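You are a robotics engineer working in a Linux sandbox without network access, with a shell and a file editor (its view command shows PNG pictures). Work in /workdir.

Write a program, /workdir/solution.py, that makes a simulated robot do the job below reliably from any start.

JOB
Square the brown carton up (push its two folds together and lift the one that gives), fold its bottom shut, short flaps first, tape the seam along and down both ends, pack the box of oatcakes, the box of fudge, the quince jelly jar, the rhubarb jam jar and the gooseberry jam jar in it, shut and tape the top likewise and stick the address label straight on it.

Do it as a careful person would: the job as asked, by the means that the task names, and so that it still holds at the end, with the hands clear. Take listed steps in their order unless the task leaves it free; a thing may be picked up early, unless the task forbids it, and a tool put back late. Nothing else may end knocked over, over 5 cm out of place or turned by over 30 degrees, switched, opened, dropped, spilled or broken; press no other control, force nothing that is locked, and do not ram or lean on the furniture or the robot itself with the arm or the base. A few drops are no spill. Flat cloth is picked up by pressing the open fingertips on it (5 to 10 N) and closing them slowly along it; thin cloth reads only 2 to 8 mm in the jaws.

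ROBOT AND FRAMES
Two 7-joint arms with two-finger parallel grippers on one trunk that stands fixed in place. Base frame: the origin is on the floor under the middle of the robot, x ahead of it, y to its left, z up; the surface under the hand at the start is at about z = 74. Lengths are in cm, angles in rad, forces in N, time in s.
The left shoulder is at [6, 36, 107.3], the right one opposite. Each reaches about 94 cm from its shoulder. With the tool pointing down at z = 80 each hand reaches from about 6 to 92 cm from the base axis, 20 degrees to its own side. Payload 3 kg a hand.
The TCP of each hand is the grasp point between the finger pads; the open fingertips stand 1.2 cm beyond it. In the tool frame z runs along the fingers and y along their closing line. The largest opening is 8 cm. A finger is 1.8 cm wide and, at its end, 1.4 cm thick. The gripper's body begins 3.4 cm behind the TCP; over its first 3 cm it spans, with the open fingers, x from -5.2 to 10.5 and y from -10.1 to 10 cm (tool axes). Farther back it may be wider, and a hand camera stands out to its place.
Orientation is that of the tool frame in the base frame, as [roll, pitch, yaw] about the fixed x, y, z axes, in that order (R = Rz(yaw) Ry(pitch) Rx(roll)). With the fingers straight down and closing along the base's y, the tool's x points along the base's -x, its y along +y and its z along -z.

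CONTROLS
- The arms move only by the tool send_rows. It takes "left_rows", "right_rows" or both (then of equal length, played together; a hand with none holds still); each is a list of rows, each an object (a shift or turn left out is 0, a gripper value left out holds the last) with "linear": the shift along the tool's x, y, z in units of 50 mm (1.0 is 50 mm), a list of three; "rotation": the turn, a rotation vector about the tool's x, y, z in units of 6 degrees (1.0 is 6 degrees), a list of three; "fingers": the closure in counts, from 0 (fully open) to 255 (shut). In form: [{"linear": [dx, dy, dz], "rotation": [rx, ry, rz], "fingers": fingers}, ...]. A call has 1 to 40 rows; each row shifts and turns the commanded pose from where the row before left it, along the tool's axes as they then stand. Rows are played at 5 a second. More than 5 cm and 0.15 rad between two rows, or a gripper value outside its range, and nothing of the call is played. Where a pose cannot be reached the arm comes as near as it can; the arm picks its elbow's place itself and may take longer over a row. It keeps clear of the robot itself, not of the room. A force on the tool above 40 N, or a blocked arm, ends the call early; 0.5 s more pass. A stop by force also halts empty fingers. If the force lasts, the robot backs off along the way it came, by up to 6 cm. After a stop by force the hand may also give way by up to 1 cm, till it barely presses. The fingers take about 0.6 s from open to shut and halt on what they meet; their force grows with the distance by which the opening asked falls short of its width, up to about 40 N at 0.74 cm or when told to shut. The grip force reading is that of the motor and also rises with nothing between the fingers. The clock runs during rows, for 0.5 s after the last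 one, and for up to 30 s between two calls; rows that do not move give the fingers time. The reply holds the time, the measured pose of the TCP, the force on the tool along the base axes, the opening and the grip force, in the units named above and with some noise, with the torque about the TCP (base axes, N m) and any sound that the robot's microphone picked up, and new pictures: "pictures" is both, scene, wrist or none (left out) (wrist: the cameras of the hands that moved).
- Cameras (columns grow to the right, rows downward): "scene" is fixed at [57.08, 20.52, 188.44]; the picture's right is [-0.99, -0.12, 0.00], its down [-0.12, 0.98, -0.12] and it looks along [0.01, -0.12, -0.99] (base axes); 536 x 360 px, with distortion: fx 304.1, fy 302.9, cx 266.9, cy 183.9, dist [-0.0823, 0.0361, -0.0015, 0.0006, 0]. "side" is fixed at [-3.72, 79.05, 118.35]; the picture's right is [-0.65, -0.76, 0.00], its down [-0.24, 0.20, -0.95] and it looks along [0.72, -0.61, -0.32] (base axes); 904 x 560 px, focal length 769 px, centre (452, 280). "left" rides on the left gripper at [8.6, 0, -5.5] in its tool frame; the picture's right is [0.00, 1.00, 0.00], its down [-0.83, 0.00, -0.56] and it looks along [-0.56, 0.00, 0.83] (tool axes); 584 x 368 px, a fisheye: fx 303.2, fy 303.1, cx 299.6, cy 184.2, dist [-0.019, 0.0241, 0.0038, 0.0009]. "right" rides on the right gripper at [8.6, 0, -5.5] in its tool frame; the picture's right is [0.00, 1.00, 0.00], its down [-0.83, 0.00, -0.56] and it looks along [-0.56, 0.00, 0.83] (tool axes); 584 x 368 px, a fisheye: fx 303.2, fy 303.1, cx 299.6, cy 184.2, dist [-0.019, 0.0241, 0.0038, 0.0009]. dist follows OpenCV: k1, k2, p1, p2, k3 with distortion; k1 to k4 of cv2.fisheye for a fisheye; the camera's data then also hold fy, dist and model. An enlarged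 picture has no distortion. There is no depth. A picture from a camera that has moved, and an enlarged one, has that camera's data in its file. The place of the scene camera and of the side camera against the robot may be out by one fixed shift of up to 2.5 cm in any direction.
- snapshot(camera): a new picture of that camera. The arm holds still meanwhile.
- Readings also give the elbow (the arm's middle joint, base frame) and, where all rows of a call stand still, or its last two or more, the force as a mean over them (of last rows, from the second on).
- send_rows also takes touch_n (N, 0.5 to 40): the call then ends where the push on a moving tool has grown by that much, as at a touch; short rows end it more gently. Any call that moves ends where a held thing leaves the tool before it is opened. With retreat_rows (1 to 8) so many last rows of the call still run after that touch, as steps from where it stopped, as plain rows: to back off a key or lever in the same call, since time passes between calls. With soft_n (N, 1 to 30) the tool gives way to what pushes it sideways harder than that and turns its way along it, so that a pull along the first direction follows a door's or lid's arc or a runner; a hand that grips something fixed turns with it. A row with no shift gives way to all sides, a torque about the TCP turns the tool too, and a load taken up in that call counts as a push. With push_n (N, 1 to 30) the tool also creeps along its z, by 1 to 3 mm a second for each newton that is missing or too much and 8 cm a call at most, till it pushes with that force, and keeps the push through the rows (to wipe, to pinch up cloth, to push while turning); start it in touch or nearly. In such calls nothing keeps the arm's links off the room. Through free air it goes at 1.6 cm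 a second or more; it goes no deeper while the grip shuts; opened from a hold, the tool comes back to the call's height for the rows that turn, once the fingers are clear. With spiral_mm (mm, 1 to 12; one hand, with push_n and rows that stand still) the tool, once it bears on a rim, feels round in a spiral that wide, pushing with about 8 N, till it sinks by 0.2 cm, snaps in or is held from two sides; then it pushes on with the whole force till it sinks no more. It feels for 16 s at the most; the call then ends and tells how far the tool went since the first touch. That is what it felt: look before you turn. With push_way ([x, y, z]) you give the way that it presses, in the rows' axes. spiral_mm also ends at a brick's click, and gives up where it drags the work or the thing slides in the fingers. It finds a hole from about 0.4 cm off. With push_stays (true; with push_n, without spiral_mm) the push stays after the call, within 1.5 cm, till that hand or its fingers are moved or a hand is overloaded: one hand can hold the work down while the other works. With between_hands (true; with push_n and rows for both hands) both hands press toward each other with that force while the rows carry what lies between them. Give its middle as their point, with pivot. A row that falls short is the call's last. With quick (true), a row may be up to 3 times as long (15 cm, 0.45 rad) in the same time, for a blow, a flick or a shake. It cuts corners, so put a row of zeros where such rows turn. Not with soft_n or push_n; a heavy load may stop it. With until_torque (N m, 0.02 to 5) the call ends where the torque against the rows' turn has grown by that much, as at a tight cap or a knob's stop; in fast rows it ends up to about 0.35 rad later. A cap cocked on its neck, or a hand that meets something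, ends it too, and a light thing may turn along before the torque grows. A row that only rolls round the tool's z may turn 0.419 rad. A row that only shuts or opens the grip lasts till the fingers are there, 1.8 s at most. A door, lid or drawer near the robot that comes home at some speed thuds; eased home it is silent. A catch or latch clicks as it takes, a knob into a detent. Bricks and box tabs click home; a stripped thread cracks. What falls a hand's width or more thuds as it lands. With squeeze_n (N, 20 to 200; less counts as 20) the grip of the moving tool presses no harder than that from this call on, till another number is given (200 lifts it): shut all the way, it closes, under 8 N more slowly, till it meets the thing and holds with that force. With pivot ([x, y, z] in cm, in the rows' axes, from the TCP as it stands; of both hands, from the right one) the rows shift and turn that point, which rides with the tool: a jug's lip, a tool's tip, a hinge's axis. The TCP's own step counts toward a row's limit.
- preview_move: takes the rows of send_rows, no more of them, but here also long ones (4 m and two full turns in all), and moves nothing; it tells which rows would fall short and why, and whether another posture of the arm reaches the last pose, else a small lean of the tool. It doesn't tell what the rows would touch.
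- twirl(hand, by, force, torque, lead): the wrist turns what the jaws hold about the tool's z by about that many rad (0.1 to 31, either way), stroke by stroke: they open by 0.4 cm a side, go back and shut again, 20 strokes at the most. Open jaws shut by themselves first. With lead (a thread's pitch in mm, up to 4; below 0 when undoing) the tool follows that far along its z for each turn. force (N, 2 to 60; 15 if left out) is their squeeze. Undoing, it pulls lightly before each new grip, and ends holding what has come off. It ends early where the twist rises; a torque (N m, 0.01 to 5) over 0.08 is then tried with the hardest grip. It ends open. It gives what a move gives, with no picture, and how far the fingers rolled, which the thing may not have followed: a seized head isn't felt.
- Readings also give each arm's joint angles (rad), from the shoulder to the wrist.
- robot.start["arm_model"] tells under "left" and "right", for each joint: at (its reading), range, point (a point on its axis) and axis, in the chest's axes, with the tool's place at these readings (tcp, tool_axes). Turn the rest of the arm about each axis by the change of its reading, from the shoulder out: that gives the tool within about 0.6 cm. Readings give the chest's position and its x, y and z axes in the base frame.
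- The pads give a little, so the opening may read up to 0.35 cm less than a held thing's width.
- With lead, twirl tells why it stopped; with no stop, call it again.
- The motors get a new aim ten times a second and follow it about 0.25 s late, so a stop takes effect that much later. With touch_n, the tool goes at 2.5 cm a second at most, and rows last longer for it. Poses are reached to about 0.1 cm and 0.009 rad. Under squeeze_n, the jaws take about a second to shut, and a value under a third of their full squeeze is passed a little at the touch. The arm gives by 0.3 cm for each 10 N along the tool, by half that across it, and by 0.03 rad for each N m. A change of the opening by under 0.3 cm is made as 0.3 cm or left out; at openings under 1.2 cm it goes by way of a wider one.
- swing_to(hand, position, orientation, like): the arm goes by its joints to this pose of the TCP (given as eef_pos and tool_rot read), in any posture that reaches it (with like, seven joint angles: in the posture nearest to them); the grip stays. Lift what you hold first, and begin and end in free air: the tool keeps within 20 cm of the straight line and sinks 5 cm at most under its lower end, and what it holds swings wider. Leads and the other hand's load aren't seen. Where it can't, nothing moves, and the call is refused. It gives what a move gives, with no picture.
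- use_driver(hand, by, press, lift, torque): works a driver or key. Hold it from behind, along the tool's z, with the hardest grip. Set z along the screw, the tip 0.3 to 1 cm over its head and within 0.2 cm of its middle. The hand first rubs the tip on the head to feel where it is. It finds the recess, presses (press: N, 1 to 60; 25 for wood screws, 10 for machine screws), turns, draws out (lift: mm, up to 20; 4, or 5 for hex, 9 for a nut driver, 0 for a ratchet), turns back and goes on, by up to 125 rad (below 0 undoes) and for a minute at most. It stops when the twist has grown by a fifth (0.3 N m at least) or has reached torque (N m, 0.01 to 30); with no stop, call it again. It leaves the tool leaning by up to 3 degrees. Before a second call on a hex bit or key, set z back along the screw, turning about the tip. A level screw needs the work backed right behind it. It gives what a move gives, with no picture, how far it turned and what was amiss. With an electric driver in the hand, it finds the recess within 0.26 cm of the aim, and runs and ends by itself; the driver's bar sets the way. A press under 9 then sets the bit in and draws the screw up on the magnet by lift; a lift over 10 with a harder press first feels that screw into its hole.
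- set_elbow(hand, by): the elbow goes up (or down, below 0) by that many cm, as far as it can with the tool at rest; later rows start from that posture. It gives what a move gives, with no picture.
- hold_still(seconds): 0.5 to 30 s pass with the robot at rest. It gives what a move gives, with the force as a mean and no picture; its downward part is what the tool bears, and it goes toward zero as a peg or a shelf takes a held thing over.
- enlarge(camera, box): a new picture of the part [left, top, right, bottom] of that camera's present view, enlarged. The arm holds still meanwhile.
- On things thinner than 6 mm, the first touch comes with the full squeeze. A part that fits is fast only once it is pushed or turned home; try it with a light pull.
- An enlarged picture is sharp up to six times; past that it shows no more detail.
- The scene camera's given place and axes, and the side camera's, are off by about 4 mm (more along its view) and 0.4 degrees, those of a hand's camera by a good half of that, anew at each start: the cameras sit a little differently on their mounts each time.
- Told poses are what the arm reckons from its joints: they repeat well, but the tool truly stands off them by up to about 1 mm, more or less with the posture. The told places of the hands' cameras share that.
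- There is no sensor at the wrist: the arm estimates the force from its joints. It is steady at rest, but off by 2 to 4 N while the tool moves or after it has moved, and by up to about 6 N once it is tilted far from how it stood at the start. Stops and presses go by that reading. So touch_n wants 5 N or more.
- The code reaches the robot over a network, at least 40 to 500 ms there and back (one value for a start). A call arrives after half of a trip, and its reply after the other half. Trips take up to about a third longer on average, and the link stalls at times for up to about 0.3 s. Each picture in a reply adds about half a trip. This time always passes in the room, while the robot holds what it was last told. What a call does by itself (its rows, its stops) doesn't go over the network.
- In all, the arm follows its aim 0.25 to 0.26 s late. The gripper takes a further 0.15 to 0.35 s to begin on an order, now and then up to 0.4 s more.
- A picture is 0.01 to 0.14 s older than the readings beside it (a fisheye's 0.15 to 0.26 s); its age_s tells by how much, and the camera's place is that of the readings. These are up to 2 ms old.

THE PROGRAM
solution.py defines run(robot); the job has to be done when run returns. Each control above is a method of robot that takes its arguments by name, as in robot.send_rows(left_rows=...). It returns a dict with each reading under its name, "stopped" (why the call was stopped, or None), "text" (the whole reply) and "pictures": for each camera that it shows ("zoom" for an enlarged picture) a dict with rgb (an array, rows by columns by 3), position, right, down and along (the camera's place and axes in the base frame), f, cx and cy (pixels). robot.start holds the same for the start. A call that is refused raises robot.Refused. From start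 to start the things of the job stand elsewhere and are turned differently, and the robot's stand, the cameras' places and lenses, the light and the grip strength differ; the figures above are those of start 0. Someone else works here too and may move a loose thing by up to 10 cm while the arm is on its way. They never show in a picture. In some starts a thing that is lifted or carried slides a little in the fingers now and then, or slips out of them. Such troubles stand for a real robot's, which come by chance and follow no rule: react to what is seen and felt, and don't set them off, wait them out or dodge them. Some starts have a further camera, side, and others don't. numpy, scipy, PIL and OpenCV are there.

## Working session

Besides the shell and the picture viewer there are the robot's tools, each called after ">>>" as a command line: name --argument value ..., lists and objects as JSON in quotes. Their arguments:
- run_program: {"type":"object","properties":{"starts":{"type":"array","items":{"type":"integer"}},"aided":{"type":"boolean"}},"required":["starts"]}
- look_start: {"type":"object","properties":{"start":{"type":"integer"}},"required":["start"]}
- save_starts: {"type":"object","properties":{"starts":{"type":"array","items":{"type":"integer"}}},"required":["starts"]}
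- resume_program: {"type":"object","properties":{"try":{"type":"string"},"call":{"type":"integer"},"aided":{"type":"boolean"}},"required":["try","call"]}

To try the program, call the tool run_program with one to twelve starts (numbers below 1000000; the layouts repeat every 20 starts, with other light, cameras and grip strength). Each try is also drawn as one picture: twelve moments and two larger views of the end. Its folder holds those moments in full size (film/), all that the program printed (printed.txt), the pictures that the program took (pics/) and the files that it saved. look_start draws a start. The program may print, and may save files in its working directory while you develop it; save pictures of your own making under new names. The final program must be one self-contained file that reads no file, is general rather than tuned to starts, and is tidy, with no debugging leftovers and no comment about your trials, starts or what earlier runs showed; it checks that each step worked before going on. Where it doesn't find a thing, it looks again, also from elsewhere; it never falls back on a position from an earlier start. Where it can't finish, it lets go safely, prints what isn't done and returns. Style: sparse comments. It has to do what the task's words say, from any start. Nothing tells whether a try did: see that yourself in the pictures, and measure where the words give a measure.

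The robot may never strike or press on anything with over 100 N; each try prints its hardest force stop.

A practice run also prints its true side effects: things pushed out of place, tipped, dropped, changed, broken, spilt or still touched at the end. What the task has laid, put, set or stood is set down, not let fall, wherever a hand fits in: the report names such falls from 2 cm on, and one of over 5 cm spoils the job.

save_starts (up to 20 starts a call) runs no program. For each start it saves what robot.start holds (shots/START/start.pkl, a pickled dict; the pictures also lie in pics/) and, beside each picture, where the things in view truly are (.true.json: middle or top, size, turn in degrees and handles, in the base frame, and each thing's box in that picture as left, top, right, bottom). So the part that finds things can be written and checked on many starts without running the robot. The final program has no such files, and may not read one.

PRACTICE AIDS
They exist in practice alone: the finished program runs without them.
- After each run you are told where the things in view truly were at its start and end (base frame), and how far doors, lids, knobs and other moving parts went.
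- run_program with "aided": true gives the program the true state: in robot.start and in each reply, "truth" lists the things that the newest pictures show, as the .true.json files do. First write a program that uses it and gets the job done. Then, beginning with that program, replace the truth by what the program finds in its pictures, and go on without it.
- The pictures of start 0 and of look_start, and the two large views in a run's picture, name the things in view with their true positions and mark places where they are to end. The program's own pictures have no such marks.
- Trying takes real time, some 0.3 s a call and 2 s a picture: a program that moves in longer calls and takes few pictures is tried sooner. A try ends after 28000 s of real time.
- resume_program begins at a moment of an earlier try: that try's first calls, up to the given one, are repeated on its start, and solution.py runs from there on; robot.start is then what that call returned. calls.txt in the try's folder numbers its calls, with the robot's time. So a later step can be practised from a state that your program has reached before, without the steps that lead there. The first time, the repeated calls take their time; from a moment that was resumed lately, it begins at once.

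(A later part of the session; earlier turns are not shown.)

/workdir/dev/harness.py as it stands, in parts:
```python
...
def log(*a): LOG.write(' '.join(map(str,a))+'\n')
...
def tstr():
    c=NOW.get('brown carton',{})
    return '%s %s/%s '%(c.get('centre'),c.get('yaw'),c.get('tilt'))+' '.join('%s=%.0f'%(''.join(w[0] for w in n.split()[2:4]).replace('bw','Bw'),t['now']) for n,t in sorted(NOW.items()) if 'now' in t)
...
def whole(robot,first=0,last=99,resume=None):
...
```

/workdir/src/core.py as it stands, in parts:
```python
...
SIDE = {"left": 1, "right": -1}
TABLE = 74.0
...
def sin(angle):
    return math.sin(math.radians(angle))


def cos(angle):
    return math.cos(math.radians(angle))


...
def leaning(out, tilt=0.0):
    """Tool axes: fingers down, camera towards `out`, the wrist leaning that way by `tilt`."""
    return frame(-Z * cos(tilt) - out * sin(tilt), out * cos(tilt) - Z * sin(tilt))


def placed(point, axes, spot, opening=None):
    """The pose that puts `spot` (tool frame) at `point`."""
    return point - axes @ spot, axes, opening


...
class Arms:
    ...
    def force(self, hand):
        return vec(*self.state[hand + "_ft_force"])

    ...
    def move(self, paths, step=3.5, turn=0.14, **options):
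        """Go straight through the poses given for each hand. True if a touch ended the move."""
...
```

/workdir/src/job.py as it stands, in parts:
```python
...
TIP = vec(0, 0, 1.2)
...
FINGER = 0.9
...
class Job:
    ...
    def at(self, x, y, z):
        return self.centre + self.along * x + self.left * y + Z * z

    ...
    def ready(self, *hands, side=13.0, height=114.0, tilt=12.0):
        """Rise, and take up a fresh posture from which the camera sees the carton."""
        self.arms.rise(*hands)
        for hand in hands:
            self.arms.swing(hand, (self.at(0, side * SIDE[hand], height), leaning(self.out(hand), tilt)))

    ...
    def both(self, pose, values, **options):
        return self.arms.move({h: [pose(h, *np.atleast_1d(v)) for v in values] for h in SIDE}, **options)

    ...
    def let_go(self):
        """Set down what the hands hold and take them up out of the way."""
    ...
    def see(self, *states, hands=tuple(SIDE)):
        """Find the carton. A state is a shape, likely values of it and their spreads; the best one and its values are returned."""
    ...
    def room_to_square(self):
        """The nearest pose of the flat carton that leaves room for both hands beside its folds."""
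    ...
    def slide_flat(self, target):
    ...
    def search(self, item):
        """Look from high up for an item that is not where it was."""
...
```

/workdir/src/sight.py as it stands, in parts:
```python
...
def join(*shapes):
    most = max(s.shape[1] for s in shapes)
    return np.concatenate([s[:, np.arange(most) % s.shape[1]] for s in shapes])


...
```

```bash
cd /workdir; cat src/core.py
```

```text
"""Erect, tape, pack, close and label a carton with two arms. Lengths in cm, angles in degrees."""
import math
from collections import Counter
from contextlib import suppress
from itertools import product

import cv2
import numpy as np
from scipy.spatial.transform import Rotation

X, Y, Z = np.eye(3)
SIDE = {"left": 1, "right": -1}
TABLE = 74.0
OPEN, SHUT = 8.0, 0.0
WRIST, REACH = 21.0, 78.8  # from the wrist to the TCP, and at most to the shoulder
DESCENT = 2.2  # per row at most, which keeps an unforeseen contact mild


class Trouble(Exception):
    """A step did not work."""


class Astray(Trouble):
    """A hand did not get where it was sent."""


def vec(*values):
    return np.array(values, float)


def unit(v):
    return np.asarray(v, float) / np.linalg.norm(v)


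def sin(angle):
    return math.sin(math.radians(angle))


def cos(angle):
    return math.cos(math.radians(angle))


def way(heading):
    return vec(cos(heading), sin(heading), 0)


def heading_of(axes):
    return math.degrees(math.atan2(axes[1, 0], axes[0, 0]))


def wrap(angle, period=360):
    return (angle + period / 2) % period - period / 2


def turned(vector):
    return Rotation.from_rotvec(vector).as_matrix()


def rotvec(matrix):
    return Rotation.from_matrix(matrix).as_rotvec()


def rot(axis, angle):
    return turned(unit(axis) * math.radians(angle))


def frame(z, x):
    z = unit(z)
    x = unit(x - z * (x @ z))
    return np.column_stack([x, np.cross(z, x), z])


def leaning(out, tilt=0.0):
    """Tool axes: fingers down, camera towards `out`, the wrist leaning that way by `tilt`."""
    return frame(-Z * cos(tilt) - out * sin(tilt), out * cos(tilt) - Z * sin(tilt))


def placed(point, axes, spot, opening=None):
    """The pose that puts `spot` (tool frame) at `point`."""
    return point - axes @ spot, axes, opening


class Chain:
    """Kinematics of one arm, used to choose postures that are far from the joint limits."""

    def __init__(self, model, chest):
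        self.rest = vec(*model["at"])
        self.low, self.high = np.array(model["range"]).T
        self.points = np.array(model["point"]) + chest
        self.axes = np.array([unit(a) for a in model["axis"]])
        self.tcp = vec(*model["tcp"]) + chest
        u, _, v = np.linalg.svd(np.array(model["tool_axes"]).T)
        self.tool = u @ v
        self.skew = [np.cross(np.eye(3), a) for a in self.axes]

    def forward(self, q):
        turn, shift = np.eye(3), np.zeros(3)
        points, axes = np.empty((7, 3)), np.empty((7, 3))
        for i, (angle, k) in enumerate(zip(q - self.rest, self.skew)):
            points[i], axes[i] = turn @ self.points[i] + shift, turn @ self.axes[i]
            turn = turn @ (np.eye(3) + math.sin(angle) * k + (1 - math.cos(angle)) * k @ k)
            shift = points[i] - turn @ self.points[i]
        return turn @ self.tcp + shift, turn @ self.tool, points, axes

    def solve(self, position, axes, q):
        middle, half = (self.low + self.high) / 2, (self.high - self.low) / 2
        for i in range(60):
            p, r, points, joints = self.forward(q)
            miss = np.r_[(position - p) / 30, rotvec(axes @ r.T)]
            jacobian = np.r_[np.cross(joints, p - points).T / 30, joints.T]
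            inverse = jacobian.T @ np.linalg.inv(jacobian @ jacobian.T + 1e-3 * np.eye(6))
            change = inverse @ miss
            if i < 48:
                strain = ((q - middle) / half) ** 5
                strain[2] += 0.15 * q[2]
                change -= 0.5 * (np.eye(7) - inverse @ jacobian) @ strain
            q = np.clip(q + change * min(1, 0.4 / (np.abs(change).max() + 1e-9)), self.low, self.high)
        return 100 * np.abs(miss).max() + (((q - middle) / half) ** 6).sum() / 6 + 0.075 * q[2] ** 2, q

    def wrist(self, position, axes):
        """From the shoulder to the wrist."""
        return position - WRIST * axes[:, 2] - self.points[1]

    def posture(self, position, axes):
        """How strained the arm is in a pose, and its elbow-up joint angles there."""
        wrist = self.wrist(position, axes)
        azimuth = math.atan2(wrist[1], wrist[0]) * np.sign(self.axes[0][2])
        seeds = [vec(azimuth, 0.2, 0, 2.2, j5, 1.0, j7) for j5, j7 in ((0, 0.5), (0, -2), (1.5, -1), (-1.5, -1))]
        return min((self.solve(position, axes, q) for q in seeds), key=lambda found: found[0])


class Arms:
    """The robot's controls in terms of poses: (position, tool axes, opening or None)."""

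    def __init__(self, robot):
        self.robot = robot
        self.state = robot.start
        self.heard = Counter()
        self.chains = {h: Chain(robot.start["arm_model"][h], vec(*robot.start["chest position"])) for h in SIDE}
        self.aim = {h: self.pose(h) for h in SIDE}

    def pose(self, hand):
        axes = Rotation.from_euler("xyz", self.state[hand + "_tool_rot"]).as_matrix()
        return vec(*self.state[hand + "_eef_pos"]), axes

    def force(self, hand):
        return vec(*self.state[hand + "_ft_force"])

    def width(self, hand):
        return self.state[hand + "_width"]

    def note(self, reply):
        self.state = reply
        for line in reply["text"].splitlines():
            if line.startswith("heard:"):
                self.heard.update(line[6:].replace(",", " ").split())
        return reply

    def astray(self, hand):
        (position, axes), (aimed, aimed_axes) = self.pose(hand), self.aim[hand]
        return np.linalg.norm(position - aimed) > 2.2 or np.linalg.norm(rotvec(axes.T @ aimed_axes)) > 0.15

    def within_reach(self, hand, pose):
        """The pose, with the wrist leant towards the shoulder if the arm is too short for it."""
        position, axes, *rest = pose
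        for _ in range(3):
            arm = self.chains[hand].wrist(position, axes)
            axes = turned(unit(np.cross(arm, Z)) * np.clip((np.linalg.norm(arm) - REACH) / WRIST, 0, 0.25)) @ axes
        return position, axes, *rest

    def rows(self, paths, step, turn):
        rows, trail = {h: [] for h in paths}, {h: [self.aim[h]] for h in paths}
        for poses in zip(*([self.within_reach(h, pose) for pose in paths[h]] for h in paths)):
            count = 1
            for hand, (position, axes, _) in zip(paths, poses):
                p, r = trail[hand][-1]
                need = max(np.linalg.norm(position - p) / step, (p - position)[2] / DESCENT, np.linalg.norm(rotvec(r.T @ axes)) / turn)
                count = max(count, math.ceil(need - 1e-6))
            for hand, (position, axes, opening) in zip(paths, poses):
                p, r = trail[hand][-1]
                shift, twist = (position - p) / count, rotvec(r.T @ axes) / count
                for _ in range(count):
                    row = {"linear": list(r.T @ shift / 5), "rotation": list(twist / math.radians(6))}
                    if opening is not None:
                        row["fingers"] = int(round(255 * (1 - min(max(opening, 0), OPEN) / OPEN)))
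                    p, r = p + shift, r @ turned(twist)
                    rows[hand].append(row)
                    trail[hand].append((p, r))
        return rows, trail

    def move(self, paths, step=3.5, turn=0.14, **options):
        """Go straight through the poses given for each hand. True if a touch ended the move."""
        rows, trail = self.rows(paths, step, turn)
        total = len(next(iter(rows.values())))
        for first in range(0, total, 40):
            reply = self.note(self.robot.send_rows(**{h + "_rows": rows[h][first:first + 40] for h in rows}, **options))
            if reply["stopped"]:
                for hand in paths:
                    self.aim[hand] = self.pose(hand)
                if "touch_n" in options and not any(w in reply["stopped"] for w in ("passed its limit", "left the tool")):
                    return True
                raise Trouble(reply["stopped"])
            for hand in paths:
                self.aim[hand] = trail[hand][min(first + 40, total)]
            if any(self.astray(hand) for hand in paths):
                self.aim.update({hand: self.pose(hand) for hand in paths})
                raise Astray("a hand did not get where it was sent")
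        return False

    def go(self, hand, *poses, **options):
        return self.move({hand: poses}, **options)

    def shifted(self, hand, shift, opening=None):
        return self.aim[hand][0] + shift, self.aim[hand][1], opening

    def grip(self, hand, opening, **options):
        self.go(hand, *[self.shifted(hand, 0, opening)] * 2, **options)
        return self.width(hand)

    def try_swing(self, hand, position, axes):
        try:
            reply = self.note(self.robot.swing_to(hand=hand, position=list(position), like=list(self.chains[hand].posture(position, axes)[1]),
                                                  orientation=list(Rotation.from_matrix(axes).as_euler("xyz"))))
        except self.robot.Refused:
            return False
        self.aim[hand] = self.pose(hand)
        if reply["stopped"]:
            raise Trouble(reply["stopped"])
        return True

    def swing(self, hand, pose):
        """A move through free air that also resets the arm's posture; by rows where the arm finds no such way."""
        position, axes = self.within_reach(hand, pose)[:2]
        for share in (0.25, 0.35, 0.5, 0.7, 1):
            if self.try_swing(hand, position, axes):
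                return
            p, r = self.aim[hand]
            try:
                self.go(hand, (p + (position - p) * share, r @ turned(rotvec(r.T @ axes) * share), None))
            except Astray:
                if share == 1:
                    raise
                self.unwind(hand)

    def unwind(self, hand):
        """Free an arm that is wound up against its joint limits."""
        with suppress(self.robot.Refused):
            self.note(self.robot.set_elbow(hand=hand, by=30))
        self.try_swing(hand, self.aim[hand][0] + Z * 3, self.aim[hand][1])

    def rise(self, *hands):
        for _ in range(3):
            low = [h for h in hands if self.aim[h][0][2] < 105]
            try:
                return low and self.move({h: [self.shifted(h, Z * (106 - self.aim[h][0][2]))] for h in low})
            except Astray:
                for hand in low:
                    if self.aim[hand][0][2] < 105:
                        self.unwind(hand)
```

```bash
cd /workdir; for s in 120 130 132; do echo == $s; wc -l runs/085_start$s/log.txt; grep -E "SEE|RETRY|push_folds|square_up|slide_flat" runs/085_start$s/log.txt | cut -c1-260; done
```

```text
== 120
36 runs/085_start120/log.txt
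SEE [63.89  4.44  7.03] -> [63.78  4.52  7.42] 0 [2.] [690 0.000 0.01] cpu 0.4 | true None None/None bb=0 bt=0 Bw=178 lb=0 lt=0 lw=2 rb=-0 rt=-0 rw=2
#22 slide_flat:939 t=43 L[62.8 11.4 77.1] F[0 0 0] w8.00 R[64.8 -2.3 77.3] F[ 0 -2  2] w8.00 | None None/None Bw=178 lw=2 rw=2
#23 slide_flat:940 t=44 L[62.9 11.4 76.3] F[-2  0  9] w7.96 R[64.8 -2.3 76.4] F[-3 -3 10] w8.00
#24 slide_flat:941 t=49 L[58.4  7.6 76.3] F[2 1 9] w7.98 R[51.6 -4.5 76.4] F[ 3 -3  8] w7.95
#25 slide_flat:942 t=51 L[58.3  7.6 88.2] F[-1  0  0] w8.00 R[51.3 -4.5 88.4] F[0 0 2] w8.00
SEE [ 54.78   1.52 -30.  ] -> [ 55.39   1.42 -26.82] 0 [2.] [604 0.000 0.05] cpu 0.4 | true None None/None bb=0 bt=0 Bw=178 lb=0 lt=0 lw=2 rb=-0 rt=-0 rw=2
#31 push_folds:960 t=62 L[64.2 18.8 77. ] F[0 0 1] w4.90 R[ 46.7 -15.9  77.3] F[0 1 4] w4.90
#32 push_folds:961 t=64 L[63.5 17.6 75.5] F[ 5 10  1] w4.90 R[ 47.4 -14.4  75.6] F[ -5 -12   4] w4.90
#33 push_folds:962 t=72 L[64.  18.4 75.8] F[ 6 10  0] w4.90 R[53.2 -3.3 89.4] F[ -6 -12  20] w4.88 | None None/None
#34 push_folds:963 t=76 L[70.4 31.2 97.1] F[ 0 -1  1] w4.90 R[53.3 -3.2 89.4] F[-2 -6 18] w4.90 | None None/None Bw=96 lw=84 rw=84
#35 push_folds:964 t=81 R[58.2  6.7 85.7] F[2 1 7] w4.90 | None None/None Bw=46 lw=134 rw=134
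#36 push_folds:965 t=85 R[54.7 -0.1 96.8] F[ 2 -1  3] w4.90 | None None/None Bw=104 lw=76 rw=76
SEE [ 58.16   6.9  -26.82] -> [ 57.89   6.3  -27.1 ] 0 [76.] [584 0.000 0.14] cpu 0.4 | true None None/None bb=0 bt=0 Bw=104 lb=0 lt=0 lw=76 rb=-0 rt=-0 rw=76
== 130
36 runs/085_start130/log.txt
SEE [49.83 -7.92 -4.33] -> [49.85 -8.29 -4.43] 0 [2.] [641 0.000 0.06] cpu 0.4 | true [50.5, -1.3, 74.2] -94.0/0 bb=0 bt=0 Bw=178 fb=0 lb=0 lt=0 lw=2 rb=-0
#22 slide_flat:939 t=38 L[50.4 -1.3 77.2] F[0 0 1] w8.00 R[ 49.3 -15.2  77.4] F[0 1 2] w8.00
#23 slide_flat:940 t=39 L[50.4 -1.3 76.4] F[-2  2 10] w7.97 R[ 49.3 -15.2  76.4] F[-2 -1  9] w8.00
#24 slide_flat:941 t=41 L[51.6  0.2 76.4] F[-2 -4 10] w8.00 R[ 48.1 -13.1  76.4] F[ 3 -3  7] w7.97 | [51.7, 0.2, 74.2] -103.0/0 Bw=178 lw=2
#25 slide_flat:942 t=43 L[51.6  0.6 88.1] F[ 0 -1 -1] w8.00 R[ 48.  -13.1  88.4] F[0 0 0] w8.00 | [51.7, 0.3, 74.2] -103.0/0 Bw=178 lw=2
SEE [ 49.85  -6.29 -15.  ] -> [ 50.01  -6.55 -13.03] 0 [2.] [647 0.000 0.04] cpu 0.4 | true [51.7, 0.3, 74.2] -103.0/0 bb=0 bt=0 Bw=178 ft=0 lb=0 lt=0 lw=2 rb=-0
#31 push_folds:960 t=52 L[54.5 12.3 77. ] F[0 1 1] w4.90 R[ 45.7 -25.5  77.3] F[ 1 -1  1] w4.90
#32 push_folds:961 t=54 L[54.3 11.  75.4] F[ 3 16  0] w4.90 R[ 45.9 -24.   75.7] F[ -2 -14   1] w4.90
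#33 push_folds:962 t=62 L[54.5 11.8 75.7] F[ 2 13 -3] w4.90 R[ 49.  -11.8  89.4] F[ -2 -11  19] w4.90 | [51.8, 0.4, 74.6] -103.0/2 Bw=94 lw=86
#34 push_folds:963 t=66 L[57.4 25.9 97.1] F[-1  0 -2] w4.90 R[ 49.  -11.6  89.3] F[-1 -4 16] w4.90 | [51.8, 0.7, 74.2] -103.0/0 Bw=97 lw=83
#35 push_folds:964 t=70 R[51.3 -0.8 85.6] F[2 0 4] w4.90 | [51.6, 0.2, 74.2] -103.0/0 Bw=45 lw=135
#36 push_folds:965 t=74 R[49.6 -8.2 96.8] F[ 1  0 -2] w4.90 | [51.6, 0.3, 74.2] -103.0/0 Bw=104 lw=76
SEE [ 51.4   -0.56 -13.03] -> [ 51.09  -1.38 -13.21] 0 [76.] [642 0.000 0.12] cpu 0.3 | true [51.6, 0.3, 74.2] -103.0/0 bb=0 bt=0 Bw=104 lb=0 lt=0 lw=76 rb=-0 rw=76
== 132
55 runs/085_start132/log.txt
SEE [48.21  6.84 16.1 ] -> [48.1   7.08 16.23] 0 [2.] [650 0.000 0.03] cpu 0.4 | true None None/None bb=0 bt=0 Bw=178 lb=0 lt=0 lw=2 rb=-0 rt=-0 rw=2
#22 slide_flat:939 t=35 L[46.2 13.7 77.2] F[-2  0  0] w7.99 R[50.1  0.4 77.4] F[ 1 -1  3] w7.99 | None None/None Bw=178 lw=2 rw=2
#23 slide_flat:940 t=36 L[46.3 13.7 76.3] F[-1  0  9] w7.99 R[50.1  0.4 76.5] F[-2 -1  8] w7.99
#24 slide_flat:941 t=40 L[42.2  6.8 76.3] F[ 2  1 10] w7.99 R[38.6 -6.5 76.4] F[3 2 8] w7.96
#25 slide_flat:942 t=42 L[42.   6.8 88.2] F[ 0 -2  0] w7.99 R[38.4 -6.6 88.4] F[1 1 0] w7.99
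SEE [ 40.1    0.08 -15.  ] -> [ 40.99   0.06 -12.89] 0 [1.] [601 0.000 0.08] cpu 0.4 | true None None/None bb=0 bt=0 Bw=178 lb=0 lt=0 lw=2 rb=-0 rt=-0 rw=2
#31 push_folds:960 t=50 L[45.4 19.  77. ] F[ 0 -1  0] w4.90 R[ 36.6 -18.8  77.2] F[1 0 1] w4.90
#32 push_folds:961 t=52 L[45.1 17.6 75.5] F[ 3 11 -1] w4.90 R[ 36.9 -17.4  75.6] F[ -2 -16   1] w4.90
#33 push_folds:962 t=56 L[45.4 19.1 75.4] F[ 0 -2 -1] w4.90 R[ 37.4 -15.1  83.9] F[2 0 0] w4.90 stopped in row 18 (right hand): the force on the tool passed its limit at 43 N (the readings are from after the stop); the commanded pose is now the m
RETRY Trouble('stopped in row 18 (right hand): the force on the tool passed its limit at 43 N (the readings are from after the stop); th [('square_up', 980), ('push_folds', 962), ('both', 765)] [601 0.000 0.08]
SEE [ 40.99   0.06 -12.89] -> [ 41.35   0.87 -12.56] 0 [1.] [604 0.000 0.08] cpu 0.4 | true None None/None bb=1 bt=0 Bw=178 lb=0 lt=0 lw=2 rb=-0 rt=-0 rw=2
#42 slide_flat:939 t=69 L[42.8  7.7 77.2] F[ 0 -1  0] w7.99 R[39.8 -5.8 77.5] F[2 2 0] w7.99
#43 slide_flat:940 t=70 L[42.8  7.7 76.3] F[ 0  3 10] w7.97 R[39.8 -5.8 76.5] F[ 1 -1  4] w7.99
#44 slide_flat:941 t=72 L[41.1  6.8 76.3] F[4 2 9] w7.99 R[39.8 -7.  76.4] F[2 1 5] w7.99
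#45 slide_flat:942 t=74 L[40.9  6.8 88.3] F[-1  0 -1] w7.99 R[39.8 -7.1 88.5] F[1 0 0] w7.99
SEE [40.35 -0.13 -5.  ] -> [40.46 -0.12 -5.09] 0 [1.] [593 0.000 0.09] cpu 0.4 | true None None/None bb=0 bt=0 Bw=178 lb=0 lt=0 lw=2 rb=-0 rt=-0 rw=2
#51 push_folds:960 t=82 L[42.2 19.4 77. ] F[ 0 -3  0] w4.90 R[ 38.7 -19.5  77.3] F[ 2 -1  0] w4.90
#52 push_folds:961 t=85 L[42.2 17.8 75.4] F[ 1 10  0] w4.90 R[ 38.8 -18.   75.7] F[  0 -12   0] w4.90
#53 push_folds:962 t=92 L[42.3 18.8 75.7] F[ 0 12 -3] w4.90 R[40.2 -5.6 89.3] F[  0 -11  21] w4.90 | None None/None Bw=94 lw=86 rw=86
#54 push_folds:963 t=96 L[43.4 33.1 97.2] F[ 1 -3 -1] w4.90 R[40.2 -5.3 89.4] F[ 1 -4 18] w4.90 | None None/None Bw=96 lw=84 rw=84
#55 push_folds:964 t=100 R[41.1  5.5 85.6] F[1 0 4] w4.91 | None None/None Bw=45 lw=135 rw=135
#56 push_folds:965 t=105 R[40.3 -1.9 96.8] F[ 3 -1  0] w4.90 | None None/None Bw=103 lw=77 rw=77
SEE [41.01  6.   -5.09] -> [40.81  4.72 -5.5 ] 0 [77.] [542 0.000 0.12] cpu 0.4 | true None None/None bb=1 bt=0 Bw=103 lb=0 lt=0 lw=77 rb=-0 rt=-0 rw=77
```

```bash
cd /workdir; cat dev/harness.py; cat dev/whole.py; cat dev/build.py
```

```text
import re,sys,os,pickle,traceback,time
np.set_printoptions(precision=2,suppress=True,linewidth=170)
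LOG=open('log.txt','w',buffering=1)
def log(*a): LOG.write(' '.join(map(str,a))+'\n')
START=int(os.getcwd().split('start')[-1].split('_')[0]) if 'start' in os.getcwd() else 0
MODELS=pickle.load(open('/workdir/shots/%d/start.pkl'%(START%20),'rb'))['arm_model']
TRUTH={}; NOW={}; VERBOSE=[True]
def _truth(r):
    if r.get('truth'):
        NOW.clear(); NOW.update({t['name']:t for t in r['truth']}); TRUTH.update(NOW)
def words(r): return [l[:150] for l in r.get('text','').split('\n') if l and not l.startswith(('left_','right_','chest','time_s','truth','stops so','right joints','left joints'))]
def tstr():
    c=NOW.get('brown carton',{})
    return '%s %s/%s '%(c.get('centre'),c.get('yaw'),c.get('tilt'))+' '.join('%s=%.0f'%(''.join(w[0] for w in n.split()[2:4]).replace('bw','Bw'),t['now']) for n,t in sorted(NOW.items()) if 'now' in t)
_note=Arms.note; LAST={}; NCALL=[0]
def note(self,r):
    old=self.state; _note(self,r); _truth(r); NCALL[0]+=1
    f=[x for x in traceback.extract_stack()[:-1] if x.name not in ('move','go','grip','swing','try_swing','note','<lambda>','both')][-1]
    s='#%d %s:%d t=%.0f'%(CALLS[0],f.name,f.lineno,r['time_s'])
    for h in SIDE:
        if np.abs(vec(*r[h+'_eef_pos'])-old[h+"_eef_pos"]).max()>.15 or abs(r[h+'_width']-old[h+'_width'])>.1:
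            q=vec(*r[h+'_joint angles']); ch=self.chains[h]; m=np.minimum(q-ch.low,ch.high-q)
            s+=' %s%s F%s w%.2f'%(h[0].upper(),np.round(r[h+'_eef_pos'],1),np.round(r[h+'_ft_force']).astype(int),r[h+'_width'])+(' j%d:%.2f'%(m.argmin()+1,m.min()) if m.min()<.12 else '')+(' q3=%.1f'%q[2] if abs(q[2])>1 else '')
    t=re.sub(r" (bb|fb|lb|rb)=90| Bw=93| [lr]w=87| ..=-?[01]\b","",tstr()) if NOW else ""
    if t!=LAST.get('t'): s+=' | '+t; LAST['t']=t
    s=re.sub(r" (bb|fb|lb|rb)=90| Bw=93| [lr]w=87","",s)
    if VERBOSE[0] or words(r): log(s,*words(r))
    return r
Arms.note=note
def zoom(robot,c,p,size):
    import json
    cam=json.load(open('/workdir/shots/%d/pics/000_%s.json'%(START%20,c))); H,W=cv2.imread('/workdir/shots/%d/pics/000_%s.png'%(START%20,c)).shape[:2]
    d=vec(*p)-cam['position']; z=d@cam['along']; u=cam['cx']+cam['f']*(d@cam['right'])/z; v=cam['cy']+cam['f']*(d@cam['down'])/z; r=cam['f']*size/z/2
    _truth(robot.enlarge(camera=c,box=[int(b) for b in (max(0,u-r*W/H),max(0,v-r),min(W,u+r*W/H),min(H,v+r))]))
print=log
def run(robot):
    robot=Proxy(robot)
    _truth(robot.start)
    try: trial(robot)
    except Exception as e:
        log('FAILED',repr(e)[:200],[(x.name,x.lineno) for x in traceback.extract_tb(e.__traceback__)][2:])
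        if JOB[0]: _let(JOB[0])
def cam_pose(target,dist,along,up):
    a=unit(along); Rt=frame(a,up)@frame(vec(-0.56,0,0.83),X).T
    return target-a*dist-Rt@vec(8.6,0,-5.5),Rt,None
SHOTS=[]
def keep(tag,cam,r,**extra):
    _truth(r); pic=dict(r['pictures'][cam if cam in r['pictures'] else 'zoom']); pic['rgb']=cv2.imencode('.png',pic['rgb'])[1]
    pickle.dump(dict(tag=tag,cam=cam,pic=pic,now=dict(NOW),all=dict(TRUTH),**extra),open('shot_%03d_%s_%s.pkl'%(len(SHOTS),tag,cam),'wb')); SHOTS.append(tag)

CALLS=[0]; JOB=[None]
class Proxy:
    def __init__(self,robot): self._r=robot; self.start=dict(robot.start,arm_model=MODELS)
    def __getattr__(self,name):
        a=getattr(self._r,name)
        if name in ('start','Refused') or not callable(a): return a
        def call(**k):
            try: r=a(**k)
            except self._r.Refused as e:
                CALLS[0]+=1; log('#%d REFUSED'%CALLS[0],name,str(e)[:120]); raise
            CALLS[0]+=1
            if name=='snapshot':
                j=JOB[0]; f=[x.name for x in traceback.extract_stack()[:-1] if x.name not in ('look','<lambda>','<listcomp>','see','see_logged','see_flaps')][-1]
                keep('%04d_%s'%(CALLS[0],f),k['camera'],r,centre=j.centre,heading=j.heading,corner=j.corner,mount=dict(j.mount),cast=dict(j.cast),pose={h:j.arms.pose(h) for h in SIDE})
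            return r
        return call
def true_carton(job):
    t=NOW.get('brown carton')
    return t and (t['centre'],t['yaw'],t['tilt'])
_see=Job.see
def see_logged(self,*a,**k):
    before=(*self.centre[:2],self.heading); t0=time.process_time(); del FITS[:]
    try: r=_see(self,*a,**k)
    finally: txt=' '.join('[%.0f %.3f %.2f]'%(f.merit,f.bare,f.around) for f in FITS)
    log('SEE',vec(*before),'->',vec(*self.centre[:2],self.heading),r[0],np.round(r[1]),txt,'cpu %.1f'%(time.process_time()-t0),'| true',tstr() if NOW else '')
    return r
Job.see=see_logged
_let=Job.let_go
def let_logged(self):
    e=sys.exc_info()[1]; log('RETRY',repr(e)[:130],[(x.name,x.lineno) for x in traceback.extract_tb(e.__traceback__) if x.name not in('go','move','<lambda>','persist')] if e else '',' '.join('[%.0f %.3f %.2f]'%(f.merit,f.bare,f.around) for f in FITS[-6:])); _let(self)
Job.let_go=let_logged
_hold=Job.see_hold
def hold_logged(self):
    r=_hold(self); t=NOW.get('red tape gun'); x=''
    if t:
        p,R=self.arms.pose('right'); c=R.T@(vec(*t['centre'])-p); h=R.T@(vec(*t['handles'][0])-p)
        x='true pivot %.1f centre %s'%(math.degrees(math.atan2(c[2]-h[2],h[0]-c[0])),c)
    log('HOLD',r,self.hold[0]-GUN_GRIP,'pivot %.1f'%math.degrees(math.asin(self.hold[1][0,2])),x,'grip',self.arms.state['right_grasp_force']); return r
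Job.see_hold=hold_logged
FITS=[]; _measure=Fit.measure
def measure(self): _measure(self); FITS.append(self); del FITS[:-8]
Fit.measure=measure
TRAIL=[]; STEP=[0]; _rows=Arms.rows
def rows_logged(self,*a):
    rows,trail=_rows(self,*a); j=JOB[0]
    f=[x.name for x in traceback.extract_stack()[:-1] if x.name not in ('move','go','grip','swing','<lambda>','both')][-1]
    if j: TRAIL.append((STEP[0],f,j.centre,j.heading,trail))
    return rows,trail
Arms.rows=rows_logged
def items_now(): return {k.split()[-1 if 'box' in k else 0][:4]:(*v['centre'],v['yaw'],v['tilt']) for k,v in NOW.items() if 'box of' in k or ' jar' in k}
_put=Job.put_in
def put_logged(self,item,*a):
    _put(self,item,*a)
    if TRUTH:
        _truth(self.arms.robot._r.snapshot(camera='scene')); CALLS[0]+=1
        log('PUT',item.name,{k:(*np.round(rot(Z,-self.heading)@(vec(*v[:3])-self.centre),1).tolist(),round(wrap(v[3]-self.heading,90)),v[4]) for k,v in items_now().items() if abs(v[1]-self.centre[1])<12})
Job.put_in=put_logged
def save_state(job,tag):
    pickle.dump(TRAIL,open('trail.pkl','wb'))
    d={k:v for k,v in job.__dict__.items() if k not in ('arms','items','put_back')}
    d['items']=[{k:v for k,v in i.__dict__.items() if k!='tint'} for i in job.items]; d['aim']=job.arms.aim
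    pickle.dump(d,open('state_%04d_%s.pkl'%(CALLS[0],tag),'wb'))
def load_state(job,run,call):
    import glob
    d=pickle.load(open(glob.glob('/workdir/runs/%s*/state_%04d_*.pkl'%(run,call))[0],'rb'))
    for i,v in zip(job.items,d.pop('items')): i.__dict__.update(v)
    job.arms.aim=d.pop('aim'); job.__dict__.update(d); CALLS[0]=call
def whole(robot,first=0,last=99,resume=None):
    job=JOB[0]=Job(robot)
    if resume: load_state(job,*resume)
    for k,(name,step) in list(enumerate(job.steps()))[first:last]:
        save_state(job,str(k)); log('=== STEP',k,name,'call',CALLS[0],'t=%.0f'%job.arms.state['time_s'])
        STEP[0]=k; job.persist(step)
        if k<2: log('edge',job.edge,'gun',job.gun,'label',job.label,'items',[i.pose for i in job.items],'mount',job.mount)
        if k==3: log('spot',job.spot)
    save_state(job,'end'); log('=== END call',CALLS[0],'t=%.0f'%job.arms.state['time_s'])
    return job
def gun_in_hand(job,robot,tag=''):
    _truth(robot.snapshot(camera='right')); t=NOW.get('red tape gun')
    if not t: return log('GUN unseen')
    p,R=job.arms.pose('right'); c=R.T@(vec(*t['centre'])-p); h=R.T@(vec(*t['handles'][0])-p)
    log('GUN',tag,'centre',c,'handle',h,'pivot %.1f'%math.degrees(math.atan2(c[2]-h[2],h[0]-c[0])),'w',job.arms.width('right'),job.arms.state['right_grasp_force'])
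_stripe=View.stripe; STRIPES=[]
def stripe_logged(self,*a): r=_stripe(self,*a); STRIPES.append(r); return r
View.stripe=stripe_logged
_bare=Job.taped
def bare_logged(self,*a):
    del STRIPES[:]; r=_bare(self,*a)
    log('tape',r,np.round(STRIPES[:6],2),np.round(np.reshape(STRIPES[6:],(12,-1)).max(1).min(),2) if STRIPES else ''); return r
Job.taped=bare_logged
HULL=np.concatenate([block((-19,-3.75,1.15),(-5.8,-1.65,4.65))[0],drum(5.4,0,5.3)[0],drum(1.3,0,5.4,10.45,-6.1)[0],drum(1.3,5.3,5.8)[0]])
def true_gun(t):
    from scipy.optimize import least_squares
    c=vec(*t['centre']); d=c-t['handles'][0]
    def res(v):
        R=turned(v); low=(c+(HULL-(-3.7,-1,2.9))@R.T)[:,2].min()-TABLE
        return np.r_[R@(9.4,1.6,0)-d,(math.degrees(math.acos(np.clip(R[2,2],-1,1)))-t['tilt'])*.2,wrap(math.degrees(math.atan2(R[1,0],R[0,0]))-t['yaw'])*.1,low*(.3 if low<0 else .03)]
    best=min((least_squares(res,rotvec(rot(Z,t['yaw'])@rot(Y,p)@rot(X,r))) for r in (3,60,90,120,177,-60,-90,-120) for p in (-15,15)),key=lambda r:r.cost)
    R=turned(best.x); return c-R@(-3.7,-1,2.9),R
def gun_text(o,R): return 'gun %s head %.0f slope %.0f roll %.0f'%(np.round(o,1),math.degrees(math.atan2(R[1,0],R[0,0])),math.degrees(math.asin(R[2,0])),math.degrees(math.atan2(R[2,1],R[2,2])))
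_locate=Job.locate_gun
def locate_logged(self,level):
    TRUTH.pop('red tape gun',None); o,R=_locate(self,level); t=TRUTH.get('red tape gun'); x=''
    if t: ot,Rt=true_gun(t); x='TRUE '+gun_text(ot,Rt)+' ERR end %.1f roll %.1f'%(np.linalg.norm(o-ot+(R-Rt)@HANDLE_END),np.linalg.norm(o-ot+(R-Rt)@(0,0,2.9)))
    log('GUNPOSE',gun_text(o,R),x); return o,R
Job.locate_gun=locate_logged
def trial(robot): whole(robot)
import sys,os
# usage: build.py [tail]   -> solution.py
parts=[open('/workdir/src/%s.py'%n).read().rstrip()+'\n' for n in ('core','sight','job') if os.path.exists('/workdir/src/%s.py'%n)]
s='\n\n'.join(parts)
if len(sys.argv)>1: s+='\n\n'+open('/workdir/dev/harness.py').read()+'\n'+open(sys.argv[1]).read()
open('/workdir/solution.py','w').write(s)
compile(s,'solution.py','exec')
```

```bash
cd /workdir; sed -n 1080,1101p src/job.py
```

```text
        found = find_label(self.look(*SIDE), within(self.centre, 8), UPRIGHT + 0.35)
        if not found or abs(wrap(found.values[2] - self.heading, 180)) > 6:
            raise Trouble("the label does not lie straight on the carton")

    def steps(self):
        return [("finding the things", self.survey), ("checking the cameras", self.calibrate),
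                ("squaring the carton up", self.square_up), ("standing it bottom up", self.stand_bottom_up),
                ("shutting and taping the bottom", lambda: self.seal(BOTTOM_UP)), ("turning it over", self.turn_over),
                ("packing", self.pack), ("shutting and taping the top", lambda: self.seal(UPRIGHT)),
                ("sticking the label on", self.label_carton)]


def run(robot):
    job = Job(robot)
    steps = job.steps()
    for done, (_, step) in enumerate(steps):
        try:
            job.persist(step)
        except Exception as trouble:
            job.let_go()
            print(f"Stopped: {trouble}. Not done: {', '.join(name for name, _ in steps[done:])}.")
            return
```

```bash
cd /workdir; cat > /tmp/t.py <<'EOF'
def probe(job, lift, llift=0.0, top=23):
    self=job; arms = self.arms
    base = self.centre + self.left * 7 * cos(2)
    def finger(hand, y, z, tilt):
        return placed(base + self.left * y + Z * (TABLE + z), leaning(self.out(hand), tilt), TIP - X * FINGER, 4.9)
    def push(hand, angle, clear=0, rise=0):
        if hand == "left":
            return finger(hand, 10 + clear - np.interp(angle, [8, 30, 70], [0.7, 0.5, 0.2]),
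                          np.interp(angle, [15, 60], [0.3, 0.9]) + rise + llift, np.interp(angle, [15, 60], [7, 28]))
        radius = 14 - np.interp(angle, [8, 30, 71, 85, 90, 120], [0.7, 0.5, 0.5, 0.9, 0.8, 0.1])
        return finger(hand, -10 - radius * cos(angle) - clear, np.interp(angle, [90, 120], [0.38, 0.58]) + radius * sin(angle) + rise + lift, 7)
    def st():
        g=lambda k:[t['now'] for n,t in NOW.items() if 'now' in t and k in n]
        c=NOW.get('brown carton',{})
        return 'L%3.0f/%3.0f R%3.0f/%3.0f lw=%s'%(-arms.force('left')@self.left*-1, arms.force('left')[2], arms.force('right')@self.left*-1, arms.force('right')[2], re.search(r'lw=(\S+)',tstr()).group(1))
    VERBOSE[0]=False
    out=[]
    self.both(push, [(2, 2, 4), (2, 2, 1.5)])
    self.both(push, [(2, 2, 0), (2, 0, 0)], step=0.4); out.append(st())
    a=2
    for a in np.arange(9,top+1,7):
        self.both(push, [a], step=0.6); out.append(st())
        if np.linalg.norm(arms.force('right'))>30 or int(re.search(r'lw=(\S+)',tstr()).group(1))>14: break
    self.both(push, list(np.arange(a-7,1,-7)), step=0.8)
    self.both(push, [(2,2,0),(2,2,4)], step=1.0)
    log('PROBE %.2f %.2f |'%(lift,llift),' | '.join(out),'| end',st())
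def trial(robot):
    job=whole(robot,0,2)
    job.ready(*SIDE, side=11, height=108, tilt=-5)
    job.see((lying_shape, [[2]], [4]))
    job.slide_flat(job.room_to_square())
    for lift in (0,-0.3,-0.2,-0.1,0.1,0.2,0.3,-0.4,0):
        job.ready(*SIDE, side=11, height=108, tilt=-5)
        job.see((lying_shape, [[2]], [4]))
        try:
            job.arms.move({h:[(job.at(0,14*SIDE[h],90),leaning(job.out(h),7),4.9)] for h in SIDE})
            probe(job,lift)
        except Trouble as e:
            log('PROBE',lift,'trouble',str(e)[:100]); job.let_go()
EOF
python3 dev/build.py /tmp/t.py
```

```text
(no output)
```

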